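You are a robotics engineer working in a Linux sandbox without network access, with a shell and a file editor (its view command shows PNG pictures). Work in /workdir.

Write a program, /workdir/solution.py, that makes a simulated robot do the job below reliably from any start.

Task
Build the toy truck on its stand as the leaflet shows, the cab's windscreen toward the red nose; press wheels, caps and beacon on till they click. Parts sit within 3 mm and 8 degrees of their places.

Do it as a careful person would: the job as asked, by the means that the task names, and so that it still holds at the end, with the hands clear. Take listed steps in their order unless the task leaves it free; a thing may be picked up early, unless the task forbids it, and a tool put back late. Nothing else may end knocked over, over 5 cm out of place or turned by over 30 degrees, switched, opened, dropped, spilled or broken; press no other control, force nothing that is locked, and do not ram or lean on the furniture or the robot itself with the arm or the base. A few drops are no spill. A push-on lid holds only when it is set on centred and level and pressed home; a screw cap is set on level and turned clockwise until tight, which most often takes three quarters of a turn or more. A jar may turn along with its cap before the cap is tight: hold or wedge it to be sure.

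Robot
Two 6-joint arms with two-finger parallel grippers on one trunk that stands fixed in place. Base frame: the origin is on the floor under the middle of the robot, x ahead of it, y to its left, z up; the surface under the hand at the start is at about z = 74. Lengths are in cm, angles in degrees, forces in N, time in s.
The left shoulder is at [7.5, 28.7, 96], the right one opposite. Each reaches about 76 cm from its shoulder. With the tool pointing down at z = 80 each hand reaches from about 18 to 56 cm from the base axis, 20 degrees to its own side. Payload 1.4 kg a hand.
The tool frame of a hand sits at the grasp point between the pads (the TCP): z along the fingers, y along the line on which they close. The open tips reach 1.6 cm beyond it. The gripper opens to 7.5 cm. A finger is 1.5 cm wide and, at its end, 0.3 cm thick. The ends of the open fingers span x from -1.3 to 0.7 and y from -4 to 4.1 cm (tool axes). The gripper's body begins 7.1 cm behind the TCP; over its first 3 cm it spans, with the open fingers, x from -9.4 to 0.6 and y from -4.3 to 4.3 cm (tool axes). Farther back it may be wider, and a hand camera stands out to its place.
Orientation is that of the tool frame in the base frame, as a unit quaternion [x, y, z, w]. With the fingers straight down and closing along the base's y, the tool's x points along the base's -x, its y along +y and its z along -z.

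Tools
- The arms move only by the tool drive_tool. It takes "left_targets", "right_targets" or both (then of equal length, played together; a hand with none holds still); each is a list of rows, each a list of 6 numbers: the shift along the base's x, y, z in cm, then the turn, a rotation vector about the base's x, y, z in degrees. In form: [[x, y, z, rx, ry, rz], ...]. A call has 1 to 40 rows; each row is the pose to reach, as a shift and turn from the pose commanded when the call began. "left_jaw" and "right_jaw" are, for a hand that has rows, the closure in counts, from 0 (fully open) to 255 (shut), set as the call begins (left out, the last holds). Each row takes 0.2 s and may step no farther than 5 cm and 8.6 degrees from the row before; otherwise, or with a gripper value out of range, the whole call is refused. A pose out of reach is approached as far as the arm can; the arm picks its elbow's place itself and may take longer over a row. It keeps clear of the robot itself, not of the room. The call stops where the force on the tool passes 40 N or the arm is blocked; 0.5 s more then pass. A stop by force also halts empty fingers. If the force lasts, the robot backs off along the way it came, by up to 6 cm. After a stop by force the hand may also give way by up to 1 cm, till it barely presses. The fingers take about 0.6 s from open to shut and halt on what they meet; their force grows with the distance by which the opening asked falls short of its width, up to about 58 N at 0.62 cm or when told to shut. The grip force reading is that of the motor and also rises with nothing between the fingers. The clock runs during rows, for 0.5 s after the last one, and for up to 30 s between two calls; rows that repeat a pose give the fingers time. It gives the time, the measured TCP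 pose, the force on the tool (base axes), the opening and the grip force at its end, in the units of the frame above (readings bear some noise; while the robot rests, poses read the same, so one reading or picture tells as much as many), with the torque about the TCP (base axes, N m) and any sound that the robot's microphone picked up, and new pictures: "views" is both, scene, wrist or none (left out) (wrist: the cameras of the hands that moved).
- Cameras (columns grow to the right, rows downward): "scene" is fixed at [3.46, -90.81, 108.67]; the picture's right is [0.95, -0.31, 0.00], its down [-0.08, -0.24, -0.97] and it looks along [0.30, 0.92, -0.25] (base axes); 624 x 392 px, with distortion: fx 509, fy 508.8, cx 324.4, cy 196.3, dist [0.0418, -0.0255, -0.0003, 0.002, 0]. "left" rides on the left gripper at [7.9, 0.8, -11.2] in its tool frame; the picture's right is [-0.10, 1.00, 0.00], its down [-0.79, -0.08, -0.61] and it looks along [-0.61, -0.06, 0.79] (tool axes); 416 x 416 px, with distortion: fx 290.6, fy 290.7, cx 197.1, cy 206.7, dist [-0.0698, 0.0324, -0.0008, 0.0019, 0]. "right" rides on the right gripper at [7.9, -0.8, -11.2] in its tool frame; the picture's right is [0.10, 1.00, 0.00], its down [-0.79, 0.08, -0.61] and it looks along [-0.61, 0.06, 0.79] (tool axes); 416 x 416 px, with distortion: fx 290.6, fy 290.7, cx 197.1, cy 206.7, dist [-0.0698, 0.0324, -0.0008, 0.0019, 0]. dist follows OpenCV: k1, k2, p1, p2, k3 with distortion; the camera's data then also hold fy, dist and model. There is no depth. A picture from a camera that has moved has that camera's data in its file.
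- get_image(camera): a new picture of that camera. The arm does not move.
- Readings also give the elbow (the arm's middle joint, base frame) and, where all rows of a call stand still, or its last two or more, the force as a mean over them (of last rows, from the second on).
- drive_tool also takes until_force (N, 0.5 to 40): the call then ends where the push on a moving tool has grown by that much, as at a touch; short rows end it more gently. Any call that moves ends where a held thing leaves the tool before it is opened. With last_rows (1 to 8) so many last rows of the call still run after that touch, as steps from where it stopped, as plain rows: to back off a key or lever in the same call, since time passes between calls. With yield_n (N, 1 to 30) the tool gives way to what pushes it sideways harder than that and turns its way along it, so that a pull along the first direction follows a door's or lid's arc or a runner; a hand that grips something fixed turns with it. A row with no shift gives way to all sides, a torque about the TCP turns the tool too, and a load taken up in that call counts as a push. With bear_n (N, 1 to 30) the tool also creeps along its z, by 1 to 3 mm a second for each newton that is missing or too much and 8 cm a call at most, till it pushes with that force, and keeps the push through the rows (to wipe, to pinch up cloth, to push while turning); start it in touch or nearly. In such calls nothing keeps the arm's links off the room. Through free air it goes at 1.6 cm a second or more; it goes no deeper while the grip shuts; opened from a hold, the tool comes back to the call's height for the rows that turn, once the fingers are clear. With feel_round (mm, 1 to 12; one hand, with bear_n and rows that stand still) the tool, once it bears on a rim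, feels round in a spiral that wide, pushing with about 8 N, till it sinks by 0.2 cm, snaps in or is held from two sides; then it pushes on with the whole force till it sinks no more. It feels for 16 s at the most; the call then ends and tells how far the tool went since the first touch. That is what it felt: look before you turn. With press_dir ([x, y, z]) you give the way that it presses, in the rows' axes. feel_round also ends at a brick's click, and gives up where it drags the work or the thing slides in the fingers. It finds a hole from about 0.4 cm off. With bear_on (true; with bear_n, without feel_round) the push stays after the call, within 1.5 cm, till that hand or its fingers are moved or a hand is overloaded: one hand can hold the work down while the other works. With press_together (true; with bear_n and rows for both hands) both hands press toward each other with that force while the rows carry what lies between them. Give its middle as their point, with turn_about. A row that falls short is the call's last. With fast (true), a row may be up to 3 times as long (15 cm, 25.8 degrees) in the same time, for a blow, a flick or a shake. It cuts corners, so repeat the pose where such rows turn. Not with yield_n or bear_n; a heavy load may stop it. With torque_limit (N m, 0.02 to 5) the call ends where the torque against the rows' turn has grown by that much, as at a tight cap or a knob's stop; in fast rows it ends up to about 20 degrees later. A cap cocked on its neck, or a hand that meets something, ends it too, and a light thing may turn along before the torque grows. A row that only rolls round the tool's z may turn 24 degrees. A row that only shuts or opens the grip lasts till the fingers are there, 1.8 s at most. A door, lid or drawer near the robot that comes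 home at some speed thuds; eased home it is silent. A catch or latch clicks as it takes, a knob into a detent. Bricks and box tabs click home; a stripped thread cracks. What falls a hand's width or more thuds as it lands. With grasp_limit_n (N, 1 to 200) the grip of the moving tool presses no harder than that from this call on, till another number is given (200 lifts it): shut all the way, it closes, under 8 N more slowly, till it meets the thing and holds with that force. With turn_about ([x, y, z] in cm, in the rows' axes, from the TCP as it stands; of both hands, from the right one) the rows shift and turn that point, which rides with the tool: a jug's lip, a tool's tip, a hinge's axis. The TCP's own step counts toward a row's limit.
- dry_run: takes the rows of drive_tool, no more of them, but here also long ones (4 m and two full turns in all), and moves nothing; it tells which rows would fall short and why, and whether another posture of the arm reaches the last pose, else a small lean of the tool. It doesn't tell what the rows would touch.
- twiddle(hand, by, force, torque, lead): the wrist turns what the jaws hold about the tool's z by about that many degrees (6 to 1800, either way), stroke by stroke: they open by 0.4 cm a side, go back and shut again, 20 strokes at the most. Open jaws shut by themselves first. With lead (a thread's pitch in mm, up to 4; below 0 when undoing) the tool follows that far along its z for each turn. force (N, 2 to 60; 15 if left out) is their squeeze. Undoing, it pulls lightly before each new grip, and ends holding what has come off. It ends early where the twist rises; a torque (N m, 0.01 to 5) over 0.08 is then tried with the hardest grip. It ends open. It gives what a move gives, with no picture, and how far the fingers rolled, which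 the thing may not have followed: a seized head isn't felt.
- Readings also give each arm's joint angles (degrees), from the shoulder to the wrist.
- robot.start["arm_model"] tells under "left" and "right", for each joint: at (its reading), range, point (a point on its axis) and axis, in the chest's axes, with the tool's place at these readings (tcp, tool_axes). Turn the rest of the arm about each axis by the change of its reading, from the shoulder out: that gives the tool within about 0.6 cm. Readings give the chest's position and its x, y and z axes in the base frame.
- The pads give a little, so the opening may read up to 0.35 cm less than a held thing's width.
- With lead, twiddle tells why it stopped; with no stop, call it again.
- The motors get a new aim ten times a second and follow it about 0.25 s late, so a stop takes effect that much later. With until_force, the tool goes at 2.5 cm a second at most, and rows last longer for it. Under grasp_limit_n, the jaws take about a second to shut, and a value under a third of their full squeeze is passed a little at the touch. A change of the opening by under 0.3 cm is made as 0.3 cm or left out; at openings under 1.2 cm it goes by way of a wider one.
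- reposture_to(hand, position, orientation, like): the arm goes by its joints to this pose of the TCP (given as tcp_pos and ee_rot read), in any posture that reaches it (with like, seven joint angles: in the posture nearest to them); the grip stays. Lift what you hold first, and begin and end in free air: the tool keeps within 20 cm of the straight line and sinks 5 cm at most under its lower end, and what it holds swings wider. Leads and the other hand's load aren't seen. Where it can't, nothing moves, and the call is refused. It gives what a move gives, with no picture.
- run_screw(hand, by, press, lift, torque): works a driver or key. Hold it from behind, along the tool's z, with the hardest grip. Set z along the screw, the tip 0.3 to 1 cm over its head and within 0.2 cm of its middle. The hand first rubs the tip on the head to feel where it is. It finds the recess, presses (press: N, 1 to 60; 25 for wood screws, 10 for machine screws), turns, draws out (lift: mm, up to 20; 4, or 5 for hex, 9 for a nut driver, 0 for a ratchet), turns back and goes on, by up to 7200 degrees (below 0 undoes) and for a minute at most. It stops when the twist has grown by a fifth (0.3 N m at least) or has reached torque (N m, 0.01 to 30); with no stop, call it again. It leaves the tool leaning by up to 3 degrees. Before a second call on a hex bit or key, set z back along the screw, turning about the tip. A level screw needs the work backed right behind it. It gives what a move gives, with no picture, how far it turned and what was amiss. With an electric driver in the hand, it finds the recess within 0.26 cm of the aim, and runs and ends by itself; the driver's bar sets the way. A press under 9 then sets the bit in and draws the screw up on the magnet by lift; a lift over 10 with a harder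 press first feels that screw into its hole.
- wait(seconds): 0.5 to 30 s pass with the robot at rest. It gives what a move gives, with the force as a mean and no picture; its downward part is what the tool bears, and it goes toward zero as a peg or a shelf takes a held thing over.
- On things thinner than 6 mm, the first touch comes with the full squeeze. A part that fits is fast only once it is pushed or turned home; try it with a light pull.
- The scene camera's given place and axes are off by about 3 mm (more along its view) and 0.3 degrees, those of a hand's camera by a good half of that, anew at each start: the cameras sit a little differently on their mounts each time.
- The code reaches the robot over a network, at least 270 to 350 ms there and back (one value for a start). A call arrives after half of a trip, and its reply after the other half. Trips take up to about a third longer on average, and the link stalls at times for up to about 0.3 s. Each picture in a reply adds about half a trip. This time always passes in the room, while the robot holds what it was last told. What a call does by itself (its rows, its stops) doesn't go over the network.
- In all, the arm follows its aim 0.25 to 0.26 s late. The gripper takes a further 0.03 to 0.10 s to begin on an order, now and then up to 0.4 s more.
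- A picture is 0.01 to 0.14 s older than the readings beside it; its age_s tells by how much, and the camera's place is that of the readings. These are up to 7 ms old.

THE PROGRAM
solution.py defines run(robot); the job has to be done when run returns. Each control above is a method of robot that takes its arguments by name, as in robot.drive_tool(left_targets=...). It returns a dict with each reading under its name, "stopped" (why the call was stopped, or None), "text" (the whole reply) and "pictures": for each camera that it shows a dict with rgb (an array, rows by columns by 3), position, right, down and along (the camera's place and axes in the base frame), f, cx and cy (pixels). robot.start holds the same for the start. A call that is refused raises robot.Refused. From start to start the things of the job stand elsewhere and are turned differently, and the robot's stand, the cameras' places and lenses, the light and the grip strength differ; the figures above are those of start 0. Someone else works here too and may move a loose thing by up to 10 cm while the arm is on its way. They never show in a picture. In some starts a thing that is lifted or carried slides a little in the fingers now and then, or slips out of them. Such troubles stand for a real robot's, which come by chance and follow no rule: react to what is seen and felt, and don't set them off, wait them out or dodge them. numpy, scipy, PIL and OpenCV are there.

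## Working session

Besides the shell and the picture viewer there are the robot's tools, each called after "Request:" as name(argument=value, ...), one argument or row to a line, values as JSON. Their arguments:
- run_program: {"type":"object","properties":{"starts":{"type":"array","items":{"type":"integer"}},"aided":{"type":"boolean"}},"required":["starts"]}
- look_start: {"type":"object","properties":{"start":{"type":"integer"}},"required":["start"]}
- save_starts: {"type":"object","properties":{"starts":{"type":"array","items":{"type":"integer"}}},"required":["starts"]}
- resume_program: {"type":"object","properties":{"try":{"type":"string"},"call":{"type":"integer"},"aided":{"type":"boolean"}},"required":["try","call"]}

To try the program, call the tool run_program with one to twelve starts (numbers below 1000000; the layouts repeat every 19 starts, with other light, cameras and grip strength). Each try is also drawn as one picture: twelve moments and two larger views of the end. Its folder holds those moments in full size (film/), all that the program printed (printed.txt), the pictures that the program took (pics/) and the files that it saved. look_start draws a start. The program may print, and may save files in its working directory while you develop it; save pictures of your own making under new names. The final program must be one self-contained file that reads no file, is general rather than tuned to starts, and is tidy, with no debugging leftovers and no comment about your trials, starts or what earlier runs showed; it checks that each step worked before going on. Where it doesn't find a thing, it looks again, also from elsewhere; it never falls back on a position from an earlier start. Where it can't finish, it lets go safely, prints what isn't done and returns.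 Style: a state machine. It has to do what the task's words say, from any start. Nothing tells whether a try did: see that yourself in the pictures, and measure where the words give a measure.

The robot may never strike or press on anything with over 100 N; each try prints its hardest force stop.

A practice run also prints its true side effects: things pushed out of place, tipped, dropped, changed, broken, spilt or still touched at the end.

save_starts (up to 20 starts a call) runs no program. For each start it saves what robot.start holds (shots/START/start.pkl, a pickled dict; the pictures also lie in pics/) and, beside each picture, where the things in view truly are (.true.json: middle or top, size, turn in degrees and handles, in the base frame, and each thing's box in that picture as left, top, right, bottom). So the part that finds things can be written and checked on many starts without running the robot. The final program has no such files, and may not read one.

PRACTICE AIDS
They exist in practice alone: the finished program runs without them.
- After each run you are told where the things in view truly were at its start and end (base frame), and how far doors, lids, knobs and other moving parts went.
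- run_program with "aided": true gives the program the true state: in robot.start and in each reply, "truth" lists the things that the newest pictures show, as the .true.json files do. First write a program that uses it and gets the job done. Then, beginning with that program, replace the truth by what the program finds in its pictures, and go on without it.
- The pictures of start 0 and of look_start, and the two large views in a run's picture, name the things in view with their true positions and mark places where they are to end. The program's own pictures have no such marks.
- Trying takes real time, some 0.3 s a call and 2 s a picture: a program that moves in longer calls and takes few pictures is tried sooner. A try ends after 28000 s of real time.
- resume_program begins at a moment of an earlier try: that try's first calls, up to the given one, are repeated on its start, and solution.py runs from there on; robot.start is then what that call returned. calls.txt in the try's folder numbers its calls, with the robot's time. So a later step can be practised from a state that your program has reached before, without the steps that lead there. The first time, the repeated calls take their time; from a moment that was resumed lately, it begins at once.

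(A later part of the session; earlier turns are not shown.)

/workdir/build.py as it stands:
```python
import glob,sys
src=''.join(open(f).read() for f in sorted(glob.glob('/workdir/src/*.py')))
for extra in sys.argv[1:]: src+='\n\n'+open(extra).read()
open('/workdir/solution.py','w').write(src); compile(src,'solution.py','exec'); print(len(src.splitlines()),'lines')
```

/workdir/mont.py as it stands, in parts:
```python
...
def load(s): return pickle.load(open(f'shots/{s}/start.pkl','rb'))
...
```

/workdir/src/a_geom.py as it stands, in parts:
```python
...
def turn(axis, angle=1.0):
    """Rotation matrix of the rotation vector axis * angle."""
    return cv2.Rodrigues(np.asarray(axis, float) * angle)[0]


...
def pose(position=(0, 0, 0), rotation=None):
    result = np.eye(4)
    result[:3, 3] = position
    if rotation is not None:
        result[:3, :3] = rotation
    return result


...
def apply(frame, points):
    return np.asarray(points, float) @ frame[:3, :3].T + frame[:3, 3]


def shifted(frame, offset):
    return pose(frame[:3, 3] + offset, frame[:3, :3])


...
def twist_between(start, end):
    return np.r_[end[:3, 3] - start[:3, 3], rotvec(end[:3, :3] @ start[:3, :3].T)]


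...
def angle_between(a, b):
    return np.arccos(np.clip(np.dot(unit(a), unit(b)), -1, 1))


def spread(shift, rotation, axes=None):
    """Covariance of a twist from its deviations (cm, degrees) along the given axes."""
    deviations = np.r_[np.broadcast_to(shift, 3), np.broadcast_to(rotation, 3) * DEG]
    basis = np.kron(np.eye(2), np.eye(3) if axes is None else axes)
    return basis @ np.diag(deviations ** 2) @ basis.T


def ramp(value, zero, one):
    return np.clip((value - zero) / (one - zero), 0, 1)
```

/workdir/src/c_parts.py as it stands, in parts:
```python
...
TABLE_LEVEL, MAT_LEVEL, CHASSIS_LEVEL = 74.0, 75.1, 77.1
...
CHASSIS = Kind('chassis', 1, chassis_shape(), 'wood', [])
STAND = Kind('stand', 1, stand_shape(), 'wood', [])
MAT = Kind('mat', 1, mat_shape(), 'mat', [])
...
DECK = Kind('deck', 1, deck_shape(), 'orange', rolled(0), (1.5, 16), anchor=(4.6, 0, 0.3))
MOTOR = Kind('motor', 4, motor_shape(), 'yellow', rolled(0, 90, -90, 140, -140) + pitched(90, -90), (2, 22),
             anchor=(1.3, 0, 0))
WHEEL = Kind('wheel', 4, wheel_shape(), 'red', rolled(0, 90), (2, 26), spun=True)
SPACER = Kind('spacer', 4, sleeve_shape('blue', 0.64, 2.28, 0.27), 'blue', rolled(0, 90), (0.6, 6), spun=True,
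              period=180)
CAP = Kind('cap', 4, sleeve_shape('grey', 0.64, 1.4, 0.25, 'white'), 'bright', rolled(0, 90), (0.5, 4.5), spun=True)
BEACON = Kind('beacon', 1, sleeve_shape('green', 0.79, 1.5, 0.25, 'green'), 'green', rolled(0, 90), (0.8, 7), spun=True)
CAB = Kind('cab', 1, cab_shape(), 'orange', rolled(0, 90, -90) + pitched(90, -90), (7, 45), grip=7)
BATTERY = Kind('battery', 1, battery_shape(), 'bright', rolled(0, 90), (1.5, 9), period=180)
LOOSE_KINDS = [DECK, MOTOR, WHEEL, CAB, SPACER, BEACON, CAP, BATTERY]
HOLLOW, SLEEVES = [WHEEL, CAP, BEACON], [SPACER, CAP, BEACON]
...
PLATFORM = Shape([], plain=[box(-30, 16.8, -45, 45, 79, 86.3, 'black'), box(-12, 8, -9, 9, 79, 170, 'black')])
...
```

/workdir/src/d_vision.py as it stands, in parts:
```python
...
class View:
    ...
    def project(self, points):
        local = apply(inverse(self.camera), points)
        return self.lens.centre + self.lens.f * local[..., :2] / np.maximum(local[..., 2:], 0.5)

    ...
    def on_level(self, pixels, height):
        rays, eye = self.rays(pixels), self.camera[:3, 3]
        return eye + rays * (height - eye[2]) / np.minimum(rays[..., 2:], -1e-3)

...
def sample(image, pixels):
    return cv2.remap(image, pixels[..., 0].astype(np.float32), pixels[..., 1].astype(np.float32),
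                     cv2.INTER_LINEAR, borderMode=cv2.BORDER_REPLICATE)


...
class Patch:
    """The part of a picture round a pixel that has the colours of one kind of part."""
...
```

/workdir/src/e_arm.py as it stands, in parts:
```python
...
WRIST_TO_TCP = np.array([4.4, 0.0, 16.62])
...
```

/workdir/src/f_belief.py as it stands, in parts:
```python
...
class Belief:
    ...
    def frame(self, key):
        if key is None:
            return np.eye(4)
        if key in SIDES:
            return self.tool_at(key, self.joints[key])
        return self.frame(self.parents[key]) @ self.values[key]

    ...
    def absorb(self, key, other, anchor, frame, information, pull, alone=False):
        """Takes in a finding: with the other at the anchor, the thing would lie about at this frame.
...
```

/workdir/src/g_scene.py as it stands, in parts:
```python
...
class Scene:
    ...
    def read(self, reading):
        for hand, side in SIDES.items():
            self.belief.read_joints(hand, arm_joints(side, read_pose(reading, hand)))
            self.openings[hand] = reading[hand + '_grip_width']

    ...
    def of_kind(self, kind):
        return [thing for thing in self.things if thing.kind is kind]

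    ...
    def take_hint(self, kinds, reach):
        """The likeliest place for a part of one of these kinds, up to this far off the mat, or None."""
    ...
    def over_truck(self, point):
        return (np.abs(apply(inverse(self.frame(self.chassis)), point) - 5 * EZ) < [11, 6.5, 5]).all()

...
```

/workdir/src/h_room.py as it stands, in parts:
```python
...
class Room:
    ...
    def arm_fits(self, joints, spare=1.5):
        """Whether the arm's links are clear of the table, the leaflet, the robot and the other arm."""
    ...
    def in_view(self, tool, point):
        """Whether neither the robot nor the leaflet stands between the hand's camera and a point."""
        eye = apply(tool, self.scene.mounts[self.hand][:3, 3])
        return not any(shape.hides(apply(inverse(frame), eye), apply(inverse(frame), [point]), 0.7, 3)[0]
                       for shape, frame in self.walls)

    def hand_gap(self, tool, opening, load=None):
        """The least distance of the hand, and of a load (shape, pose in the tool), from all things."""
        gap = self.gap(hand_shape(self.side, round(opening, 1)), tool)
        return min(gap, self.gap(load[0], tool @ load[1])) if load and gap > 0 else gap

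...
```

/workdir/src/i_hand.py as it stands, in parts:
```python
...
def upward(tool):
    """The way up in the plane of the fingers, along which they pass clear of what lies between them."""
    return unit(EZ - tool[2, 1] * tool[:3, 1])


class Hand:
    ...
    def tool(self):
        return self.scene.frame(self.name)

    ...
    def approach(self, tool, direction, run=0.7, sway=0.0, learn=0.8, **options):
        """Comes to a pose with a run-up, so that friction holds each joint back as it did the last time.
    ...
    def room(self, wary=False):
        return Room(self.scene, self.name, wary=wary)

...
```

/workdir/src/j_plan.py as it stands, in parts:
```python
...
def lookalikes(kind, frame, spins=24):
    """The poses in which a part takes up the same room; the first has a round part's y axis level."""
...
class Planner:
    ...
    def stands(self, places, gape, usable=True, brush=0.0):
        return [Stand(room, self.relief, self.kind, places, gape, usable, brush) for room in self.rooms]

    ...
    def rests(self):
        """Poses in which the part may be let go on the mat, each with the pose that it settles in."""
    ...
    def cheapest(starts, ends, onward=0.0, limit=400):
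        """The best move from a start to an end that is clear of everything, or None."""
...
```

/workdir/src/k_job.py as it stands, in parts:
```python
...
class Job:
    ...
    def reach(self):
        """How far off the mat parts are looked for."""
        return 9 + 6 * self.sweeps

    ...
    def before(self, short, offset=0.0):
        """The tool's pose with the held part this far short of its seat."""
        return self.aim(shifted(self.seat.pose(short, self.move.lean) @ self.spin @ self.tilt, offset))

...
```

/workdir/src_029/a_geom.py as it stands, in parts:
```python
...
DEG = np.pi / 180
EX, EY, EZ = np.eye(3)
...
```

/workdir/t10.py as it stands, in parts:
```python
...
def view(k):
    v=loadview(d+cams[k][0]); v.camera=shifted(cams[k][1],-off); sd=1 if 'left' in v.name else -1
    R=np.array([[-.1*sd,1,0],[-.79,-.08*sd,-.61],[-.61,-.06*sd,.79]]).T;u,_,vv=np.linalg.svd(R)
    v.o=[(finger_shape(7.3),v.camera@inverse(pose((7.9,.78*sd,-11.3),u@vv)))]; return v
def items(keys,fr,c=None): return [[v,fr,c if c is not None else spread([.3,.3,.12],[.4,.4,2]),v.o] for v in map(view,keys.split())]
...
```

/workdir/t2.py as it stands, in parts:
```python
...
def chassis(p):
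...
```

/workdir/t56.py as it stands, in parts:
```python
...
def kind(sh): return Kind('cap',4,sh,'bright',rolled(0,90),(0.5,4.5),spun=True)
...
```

```bash
cd /workdir && cat > fix.py <<'E'
import re
def fx(f,a,b):
    p='src/%s.py'%f; s=open(p).read()
    pat=r'\s*'.join(re.escape(t) for t in a.split())
    m=list(re.finditer(pat,s)); assert len(m)==1,(f,a,len(m))
    open(p,'w').write(s[:m[0].start()]+b+s[m[0].end():])
fx('b_shapes','self.middle, self.half = (self.corners.min(axis=0) + self.corners.max(axis=0)) / 2, np.ptp(self.corners, axis=0) / 2',
'''self.middle = (self.corners.min(axis=0) + self.corners.max(axis=0)) / 2
        self.half = np.ptp(self.corners, axis=0) / 2''')
fx('d_vision','scores = (shares[0] * (1 - shares[1])) @ self.weights[chosen] * (1 - 0.1 * (shifts ** 2).sum(axis=1) / radius ** 2)',
'''nearness = 1 - 0.1 * (shifts ** 2).sum(axis=1) / radius ** 2
        scores = (shares[0] * (1 - shares[1])) @ self.weights[chosen] * nearness''')
fx('d_vision','telling = ramp(np.abs((beside * normals).sum(axis=1)), 5, 11) * ramp(np.linalg.norm(ends[:, 1] - ends[:, 0], axis=1), 4, 20)',
'''spacings, lengths = np.abs((beside * normals).sum(axis=1)), np.linalg.norm(ends[:, 1] - ends[:, 0], axis=1)
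        telling = ramp(spacings, 5, 11) * ramp(lengths, 4, 20)''')
fx('d_vision','self.steps = self.ratings = ((here >= before) & (here > after)) * ramp(here, 0.004, 0.016) * ramp(here, 0.16, 0.1)',
'''peaks = (here >= before) & (here > after)
        self.steps = self.ratings = peaks * ramp(here, 0.004, 0.016) * ramp(here, 0.16, 0.1)''')
fx('d_vision','radius = 1.7 * kind.shape.radius * view.lens.f / np.linalg.norm(view.on_level(pixel, MAT_LEVEL + 1) - view.camera[:3, 3])',
'''distance = np.linalg.norm(view.on_level(pixel, MAT_LEVEL + 1) - view.camera[:3, 3])
        radius = 1.7 * kind.shape.radius * view.lens.f / distance''')
fx('d_vision','self.surprise = change @ self.pull def silhouette','self.surprise = change @ self.pull\n\n\ndef silhouette')
fx('g_scene','self.hints = [hint for hint in self.hints if not any(hint is other for other in near)] + [(kind, point, merit)]',
'''self.hints = [hint for hint in self.hints if not any(hint is other for other in near)]
            self.hints.append((kind, point, merit))''')
fx('g_scene','result = [(PLATFORM, np.eye(4))] + [(thing.shape, move @ self.frame(thing) if thing.fitted else self.frame(thing)) for thing in self.things if thing is not without]',
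'''result = [(PLATFORM, np.eye(4))]
        result += [(thing.shape, move @ self.frame(thing) if thing.fitted else self.frame(thing))
                   for thing in self.things if thing is not without]''')
fx('g_scene','if not (thing is self.mat and view.anchored or thing in (self.mat, self.stand) and hand not in self.calibrated):',
'''too_early = thing in (self.mat, self.stand) and hand not in self.calibrated
            if not (too_early or thing is self.mat and view.anchored):''')
fx('g_scene','self.cover[index] += 0.5 * ((sample(view.bare, view.project(points[index])[None])[0] < 0.3) - self.cover[index])',
'''covered = sample(view.bare, view.project(points[index])[None])[0] < 0.3
            self.cover[index] += 0.5 * (covered - self.cover[index])''')
fx('g_scene','''self.belief.absorb(key, (view.hand, 'camera'), view.camera, fit.frame, damping @ fit.information, damping @ fit.pull, alone=key is self.leaflet or fit.quality < 0.5 and view.hand in self.calibrated)''',
'''alone = key is self.leaflet or fit.quality < 0.5 and view.hand in self.calibrated
        self.belief.absorb(key, (view.hand, 'camera'), view.camera, fit.frame, damping @ fit.information,
                           damping @ fit.pull, alone)''')
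fx('g_scene','lead, unlike = self.frame(self.lead), [other.shape for other in (MAT, STAND, CHASSIS, *LOOSE_KINDS) if other is not kind]',
'''lead = self.frame(self.lead)
        unlike = [other.shape for other in (MAT, STAND, CHASSIS, *LOOSE_KINDS) if other is not kind]''')
fx('g_scene','shading = Patch(view, kind, view.project(fit.frame[:3, 3]), []).shading(fit.frame) if kind in SLEEVES else 0.6',
'''pixel = view.project(fit.frame[:3, 3])
            shading = Patch(view, kind, pixel, []).shading(fit.frame) if kind in SLEEVES else 0.6''')
fx('g_scene','return (edges > (0.35 if kind in (CAP, BEACON) else 0.5) and fit.overlap > 0.6 and fit.support > 6 and fit.surprise < 25 and shown > (0.6 if kind is DECK or fit.merit > 1.45 and fit.support > 20 else 0.8))',
'''return (edges > (0.35 if kind in (CAP, BEACON) else 0.5)
                and fit.overlap > 0.6 and fit.support > 6 and fit.surprise < 25
                and shown > (0.6 if kind is DECK or fit.merit > 1.45 and fit.support > 20 else 0.8))''')
fx('g_scene','change, sureness = twist_between(frame, settled), np.diag([0, 0, 0.03 ** -2, (0.7 * DEG) ** -2, (0.7 * DEG) ** -2, 0]) if change @ np.linalg.solve(self.belief.doubt(thing, None) + spread(0.06, 7 / kind.shape.radius), change) < 12:',
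'''change = twist_between(frame, settled)
            doubt = self.belief.doubt(thing, None) + spread(0.06, 7 / kind.shape.radius)
            if change @ np.linalg.solve(doubt, change) < 12:
                sureness = np.diag([0, 0, 0.03 ** -2, (0.7 * DEG) ** -2, (0.7 * DEG) ** -2, 0])''')
fx('g_scene','self.belief.absorb(thing, hand, np.eye(4), held, np.diag([0, 0.02 ** -2, 0, (0.5 * DEG) ** -2, 0, (0.5 * DEG) ** -2]), np.zeros(6), alone=True)',
'''sureness = np.diag([0, 0.02 ** -2, 0, (0.5 * DEG) ** -2, 0, (0.5 * DEG) ** -2])
        self.belief.absorb(thing, hand, np.eye(4), held, sureness, np.zeros(6), alone=True)''')
fx('g_scene',"if thing.astray and kind.colour != 'bright' and self.over_truck(self.frame(thing)[:3, 3]) and not (tracked and tracked.taken):",
'''on_truck = thing.astray and self.over_truck(self.frame(thing)[:3, 3])
        if on_truck and kind.colour != 'bright' and not (tracked and tracked.taken):''')
fx('h_room','if index and min(np.linalg.norm(steps[index - 1:index + 1], axis=1)) > 0.7 and angle_between(steps[index - 1], step) > 45 * DEG:',
'''if (index and min(np.linalg.norm(steps[index - 1:index + 1], axis=1)) > 0.7
                and angle_between(steps[index - 1], step) > 45 * DEG):''')
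fx('i_hand','yaws, tilts, rolls = (grid.ravel() * DEG for grid in np.meshgrid(np.arange(-180, 180, 15), np.arange(-40, 51, 10), (-25, 0, 25)))',
'''grids = np.meshgrid(np.arange(-180, 180, 15), np.arange(-40, 51, 10), (-25, 0, 25))
        yaws, tilts, rolls = (grid.ravel() * DEG for grid in grids)''')
fx('i_hand','if room.in_view(tool, target) and room.arm_fits(joints) and room.hand_gap(tool, self.opening, load) > margin:',
'''if (room.in_view(tool, target) and room.arm_fits(joints)
                        and room.hand_gap(tool, self.opening, load) > margin):''')
fx('j_plan','return [frame @ pose(rotation=turn(EZ, level + 2 * np.pi * k / spins) @ flip) for flip in flips for k in range(spins)]',
'''return [frame @ pose(rotation=turn(EZ, level + 2 * np.pi * k / spins) @ flip)
            for flip in flips for k in range(spins)]''')
fx('j_plan','taken = self.rooms[0].cloud[(self.rooms[0].cloud[:, 2] > MAT_LEVEL + 0.3) & (self.rooms[0].cloud[:, 2] < MAT_LEVEL + 12)]',
'''cloud = self.rooms[0].cloud
        taken = cloud[(cloud[:, 2] > MAT_LEVEL + 0.3) & (cloud[:, 2] < MAT_LEVEL + 12)]''')
fx('j_plan','result.append((lookalikes(self.kind, pose(spot + clear * EZ, rotation), spins), settled, abs(lean) / 50))',
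'''held = lookalikes(self.kind, pose(spot + clear * EZ, rotation), spins)
                        result.append((held, settled, abs(lean) / 50))''')
fx('j_plan','rests = self.rests() return self.cheapest(starts, self.stands([(frames, self.LIFT) for frames, _, _ in rests], 0.8)) if rests else None',
'''places = [(frames, self.LIFT) for frames, _, _ in self.rests()]
        return self.cheapest(starts, self.stands(places, 0.8)) if places else None''')
fx('j_plan','''WAYS = {CHASSIS: (0, {}, 0), MOTOR: (0.6, {0.12: 0.4, -0.08: 0.22}, 0), WHEEL: (0.92, {0.35: 0.63, -0.15: 0.34}, 0.2),
            SPACER: (3.5, {3.0: 3.28, 2.55: 2.98}, 2.7), DECK: (1.2, {0.6: 0.88, 0.15: 0.43}, 0.15),
            CAP: (0.8, {0.25: 0.53, 0.08: 0.48}, 0.2), BATTERY: (0.5, {-0.1: 0.26}, 0), CAB: (0.5, {-0.1: 0.22}, 0),
            BEACON: (0.8, {0.25: 0.53, 0.08: 0.48}, 0.2)}''','''WAYS = {
        CHASSIS: (0, {}, 0),
        MOTOR: (0.6, {0.12: 0.4, -0.08: 0.22}, 0),
        WHEEL: (0.92, {0.35: 0.63, -0.15: 0.34}, 0.2),
        SPACER: (3.5, {3.0: 3.28, 2.55: 2.98}, 2.7),
        DECK: (1.2, {0.6: 0.88, 0.15: 0.43}, 0.15),
        CAP: (0.8, {0.25: 0.53, 0.08: 0.48}, 0.2),
        BATTERY: (0.5, {-0.1: 0.26}, 0),
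        CAB: (0.5, {-0.1: 0.22}, 0),
        BEACON: (0.8, {0.25: 0.53, 0.08: 0.48}, 0.2),
    }''')
fx('j_plan','return [motors, far, [wheel for wheel in wheels if wheel not in far], spacers, [deck], caps, [battery], [cab], [beacon]]',
'''near = [wheel for wheel in wheels if wheel not in far]
    return [motors, far, near, spacers, [deck], caps, [battery], [cab], [beacon]]''')
fx('j_plan','yield pose(top - rotation @ corner, rotation), 0.5 * np.hypot(lean, roll) + 0.1 * np.hypot(*(rotation @ (WRIST_TO_TCP + 5 * EZ))[:2])',
'''lever = np.hypot(*(rotation @ (WRIST_TO_TCP + 5 * EZ))[:2])
        yield pose(top - rotation @ corner, rotation), 0.5 * np.hypot(lean, roll) + 0.1 * lever''')
fx('j_plan','gap = min(room.hand_gap(shifted(tool, up * way), opening) for up in (0, 1.5, 3) for way in (EZ, upward(tool)))',
'''gap = min(room.hand_gap(shifted(tool, up * way), opening)
                      for up in (0, 1.5, 3) for way in (EZ, upward(tool)))''')
fx('k_job','hint = scene.take_hint([kind for kind in LOOSE_KINDS if len(scene.of_kind(kind)) < kind.count], self.reach())',
'''lacking = [kind for kind in LOOSE_KINDS if len(scene.of_kind(kind)) < kind.count]
            hint = scene.take_hint(lacking, self.reach())''')
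fx('k_job','''views = [(apply(scene.frame(scene.mat), (*(offset + (-side * along, across)), 0)), 24, (50, -50, 0)[self.sweeps % 3]) for side in (self.hand.side, -self.hand.side) for along, across in [(0, -12), (5, 8)] + self.SURVEY]''',
'''spots = [(*(offset + (-side * along, across)), 0) for side in (self.hand.side, -self.hand.side)
                     for along, across in [(0, -12), (5, 8)] + self.SURVEY]
            views = [(apply(scene.frame(scene.mat), spot), 24, (50, -50, 0)[self.sweeps % 3]) for spot in spots]''')
fx('k_job','hand.approach(self.before(seat.stroke + 0.3, offset), seat.inward, sway=0.2, learn=max(0.8 / (1 + attempt / 2), 0.35), look=True)',
'''learn = max(0.8 / (1 + attempt / 2), 0.35)
            hand.approach(self.before(seat.stroke + 0.3, offset), seat.inward, sway=0.2, learn=learn, look=True)''')
fx('k_job','points = apply(self.scene.frame(self.thing), -shape.half[2:, None] * EZ if self.thing.kind.spun else shape.corners)',
'''leading = -shape.half[2:, None] * EZ if self.thing.kind.spun else shape.corners
            points = apply(self.scene.frame(self.thing), leading)''')
fx('k_job','self.mishap = self.mishap or bool(scene.lead) and np.linalg.norm(hand.tool[:2, 3] - scene.frame(scene.lead)[:2, 3]) < 16',
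'''if scene.lead and np.linalg.norm(hand.tool[:2, 3] - scene.frame(scene.lead)[:2, 3]) < 16:
            self.mishap = True''')
for f,a,b in [('c_parts','A sort of part: its shape, the colour it is found by, the ways it can rest on a level and the grip (N) it bears.','A sort of part: its shape, the colour it is found by, the ways it can rest and the grip (N) it bears.'),
('f_belief','The joint readings for a pose in free air; if the arm is too short, the tool leans back toward the shoulder.','The joint readings for a pose in free air; if the arm is too short, the tool leans toward the shoulder.'),
('g_scene','The middle, in its own frame, of the edge of the chassis that has ridden up on a block of the stand; else None.','The middle of the edge of the chassis, in its frame, that has ridden up on the stand; else None.'),
('g_scene',"Whether the view shows a motor's axle on the other face than believed; from the side, its outline has told.","Whether the view shows a motor's axle on the other face than believed; a side view tells by the outline."),
('j_plan','Poses of the tool, with costs, in which its shut fingertips are beside this edge of the chassis, where it sticks out.','Poses of the tool, with costs, in which its shut fingertips are beside this edge of the chassis.'),
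('k_job','Whether the last picture shows a part in its seat; None if it cannot tell. A white cap shows by hiding its post.','Whether the last picture shows a part in its seat; None if it cannot tell. A cap shows by hiding its post.'),
('k_job','Each hand looks at the chassis from several sides, which calibrates it, and then over its half of the table.','Each hand looks at the chassis from several sides, which calibrates it, then over its half of the table.'),
('k_job',"Takes the pictures of the first tour, and then looks again for the leaflet's ends and for parts that showed in part.","Makes the first tour, and then looks again for the leaflet's ends and for parts that were half hidden."),
('k_job','Pushes the part in by stages, so lightly that it stops at what it meets. Tells whether it went all the way.','Pushes the part in by stages, so lightly that it stops at what it meets. Tells whether it went in.'),
('k_job','Brings a hand to just above the best of these poses on a base, and gives that pose as the last picture has it.','Brings a hand to just above the best of these poses on a base, and gives that pose as it is last seen.')]: fx(f,a,b)
E
python3 fix.py && python3 build.py && python3 lint.py && awk 'length>120{print FILENAME": "$0}' src/*.py; cat dry.py | head -70
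```

```text
3248 lines
stored, never read ['_']
long [] over120 0
comments ['except Exception as setback:  # a computation that fails is met like a step that fails']
['from contextlib import suppress', 'from functools import lru_cache', 'from itertools import product', 'import cv2', 'import numpy as np', 'from scipy.spatial import ConvexHull, cKDTree', 'from scipy.spatial.transform import Rotation']
# kinematic dry run of the whole job: no vision, no physics
from t16 import *
import types, traceback
class Refused(Exception): pass
class Bot:
    Refused=Refused
    def __init__(s,start):
        s.start=start; s.cmd={h:read_pose(start,h) for h in SIDES}; s.w={h:7.5 for h in SIDES}; s.n=0; s.job=None; s.rows=0
    def reading(s,heard=None):
        r=dict(stopped=None,text='',pictures={},heard=heard)
        for h in SIDES: r[h+'_tcp_pos']=s.cmd[h][:3,3]; r[h+'_ee_rot']=Rotation.from_matrix(s.cmd[h][:3,:3]).as_quat(); r[h+'_grip_width']=s.w[h]
        return r
    def drive_tool(s,**k):
        s.n+=1; heard=None
        for h in SIDES:
            if h+'_targets' in k:
                rows=np.array(k[h+'_targets']); s.rows+=len(rows); assert len(rows)<=40 and np.isfinite(rows).all()
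                fr=[s.cmd[h]]+[twisted(s.cmd[h],r*[1,1,1,DEG,DEG,DEG]) for r in rows]
                for a,b in zip(fr,fr[1:]):
                    t=twist_between(a,b); assert np.linalg.norm(t[:3])<=5 and np.linalg.norm(t[3:])<=8.6*DEG,('row',t)
                s.cmd[h]=fr[-1]
                if h+'_jaw' in k:
                    s.w[h]=min(7.5,7.6*(1-k[h+'_jaw']/255))
                    if k[h+'_jaw']==255 and s.state=='pick': s.w[h]=s.job.move.width-.1
                    if k[h+'_jaw']==255 and s.state=='squeeze': s.w[h]=3.8; heard='snap'
        if s.state in ('press','insert') and len(rows)==18: heard='snap'
        return s.reading(heard)
V=types.SimpleNamespace(fits={},anchored=True)
Hand.look=lambda s:V
Scene.check_ends=lambda s,v,t:setattr(t,'ends_known',True)
Scene.observe=lambda *a:V
Scene.find_on_truck=Scene.check_fingers=Scene.find_leaflet=Scene.discover=lambda *a:None
Scene.review=Hand.sees=lambda *a:True
Scene.shows_post=lambda *a:False
Job.verdict=lambda *a:True
_route=Room.route
def route(self,start,end,opening,load=None,margin=1.0):
    r=_route(self,start,end,opening,load,margin)
    if r is None and os.environ.get('WHY'):
        b=self.scene.belief
        for nm,q in (('start',start),('end',end)):
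            T=b.tool_at(self.hand,q); print('  ',nm,(q/DEG).round(),T[:3,3].round(1),'z',T[:3,2].round(2),'fits',self.arm_fits(q,.5),'gap %.2f %.2f'%(self.hand_gap(T,opening),self.hand_gap(T,opening,load)),'low %.1f'%self.lowest(T,opening,load))
            for up in (1,2,4,7):
                q2=b.joints_near(self.hand,shifted(T,up*EZ)); T2=b.tool_at(self.hand,q2); print('      up',up,'room %.0f'%(joint_room(q2)/DEG),self.arm_fits(q2,.5),'gap %.2f'%self.hand_gap(T2,opening,load),end='')
            print()
        qa,qb=[b.joints_near(self.hand,shifted(b.tool_at(self.hand,q),5*EZ)) for q in (start,end)]
        for a,c in ((start,qa),(qa,qb),(qb,end)):
            print('   leg',' '.join('%s%.1f/%.0f'%('' if self.arm_fits(q,.5) else 'X',self.hand_gap(b.tool_at(self.hand,q),opening,load),self.lowest(b.tool_at(self.hand,q),opening,load)) for q in between(self.side,a,c,1.5,5*DEG)))
        if os.environ['WHY']=='1': sys.exit()
    return r
Room.route=route
def dry(s,seed=0,show=False,move=None):
    sc=mkscene(s); bot=Bot(pickle.load(open(f'shots/{s}/start.pkl','rb'))); job=Job(bot); bot.job=job
    for h in job.hands.values(): h.scene=sc; h.view=V
    sc.cover[:]=0; job.scene=sc; sc.read(bot.start); rng=np.random.default_rng(seed*100+s)
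    for h in SIDES: sc.belief.values[h]=np.r_[Belief.ARM_SPREAD*rng.normal(size=18)*np.r_[[.4]*3,[.7]*15],np.zeros(6)]*(seed>0)
    for t in sc.things: t.sure=True; t.fitted=t.kind not in LOOSE_KINDS
    job.steps=leaflet_steps(sc); out=[]; state=job.choose; t0=time.time(); moves=0; bad=0
    while state and bot.n<1200:
        bot.state=name=state.__name__; t1=time.time()
        try:
            state=state()
            if name=='plan':
                m=job.move; moves+=1; job.thing.rests=getattr(job.thing,'rests',0)+(not m.seat)
                if job.thing.rests>3: job.failures+=3; raise Setback('LOOP')
                out.append('%s[%s w%.1f %s>%s c%.1f %s]'%(job.thing,m.hand[0],m.width,desc(m,m.source)[5:],desc(m,m.target)[5:],m.cost,m.target[:2,3].round() if m.seat else 'rest'))
            if name=='put_down':
                t=job.thing; kind=t.kind; F=sc.frame(t); r=min((turn(EZ,y)@r[0] for r in kind.rests for y in np.arange(0,360,2)*DEG),key=lambda R:np.linalg.norm(R-F[:3,:3])) if kind is MOTOR else F[:3,:3]
                F[:3,:3]=r; F[2,3]+=(76.1 if kind is DECK else MAT_LEVEL if sc.off_mat(F[:3,3])<0 else TABLE_LEVEL)-apply(F,kind.shape.corners)[:,2].min(); sc.belief.put(t,F,spread(.01,.01))
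            if time.time()-t1>12: out.append('!slow %s %.0f'%(name,time.time()-t1))
```

```bash
cd /workdir && export OMP_NUM_THREADS=1 OPENBLAS_NUM_THREADS=1 && cat > same.py <<'E'
import sys,pickle,numpy as np,cv2,time
import solution as S
def records(p):
    f=open(p,'rb'); out=[]
    while True:
        try: out.append(pickle.load(f))
        except EOFError: return out
def dec(r): return dict(r,pictures={k:dict(p,rgb=cv2.imdecode(p['rgb'],1)) for k,p in r['pictures'].items()})
class Bot:
    class Refused(Exception): pass
    def __init__(s,log): s.log=log; s.n=0; s.start=dec(log[0][2]); s.worst=0
    def call(s,name,kw):
        s.n+=1; nm,k,r=s.log[s.n]
        ok=nm==name and set(k)==set(kw) and all(np.shape(k[a])==np.shape(kw[a]) for a in k)
        d=max([np.abs(np.array(k[a])-np.array(kw[a])).max() for a in k if 'targets' in a]+[0]) if ok else 99
        s.worst=max(s.worst,d)
        if d>0.3: print('DIFF at',s.n,d); sys.exit()
        return dec(r)
    def drive_tool(s,**kw): return s.call('drive_tool',kw)
    def get_image(s,**kw): return s.call('get_image',kw)
for run in sys.argv[1:]:
    b=Bot(records('runs/%s/log.pkl'%run)); t=time.time(); S.run(b); print(run,b.n,len(b.log)-1,'worst',b.worst,'%.0fs'%(time.time()-t),flush=True)
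E
timeout 570 python3 same.py 028_start63; tail -5 runs/028_start63/calls.txt; cat runs/028_start63/printed.txt
```

```text
Setback: the motor slipped out of the fingers.
Setback: the spacer is not to be seen clearly.
Setback: the cap slipped out of the fingers.
028_start63 594 594 worst 0 155s
590 1830.9 s drive_tool
591 1836.1 s drive_tool
592 1841.0 s drive_tool
593 1845.4 s drive_tool
594 1850.7 s drive_tool
Setback: the motor slipped out of the fingers.
Setback: the spacer is not to be seen clearly.
Setback: the cap slipped out of the fingers.
calls 594 real 2710 cpu 232
```

```bash
cd /workdir && export OMP_NUM_THREADS=1 OPENBLAS_NUM_THREADS=1 && timeout 570 python3 same.py 028_start75 028_start104 028_start71; cp -r src src_030; cp solution.py solution_030.py
```

```text
Setback: the spacer is not to be seen clearly.
Setback: the battery is not to be seen clearly.
Setback: the battery is not to be seen clearly.
028_start75 509 509 worst 0 133s
Setback: no room to press the part home.
028_start104 606 606 worst 0 159s
DIFF at 210 4.896
```

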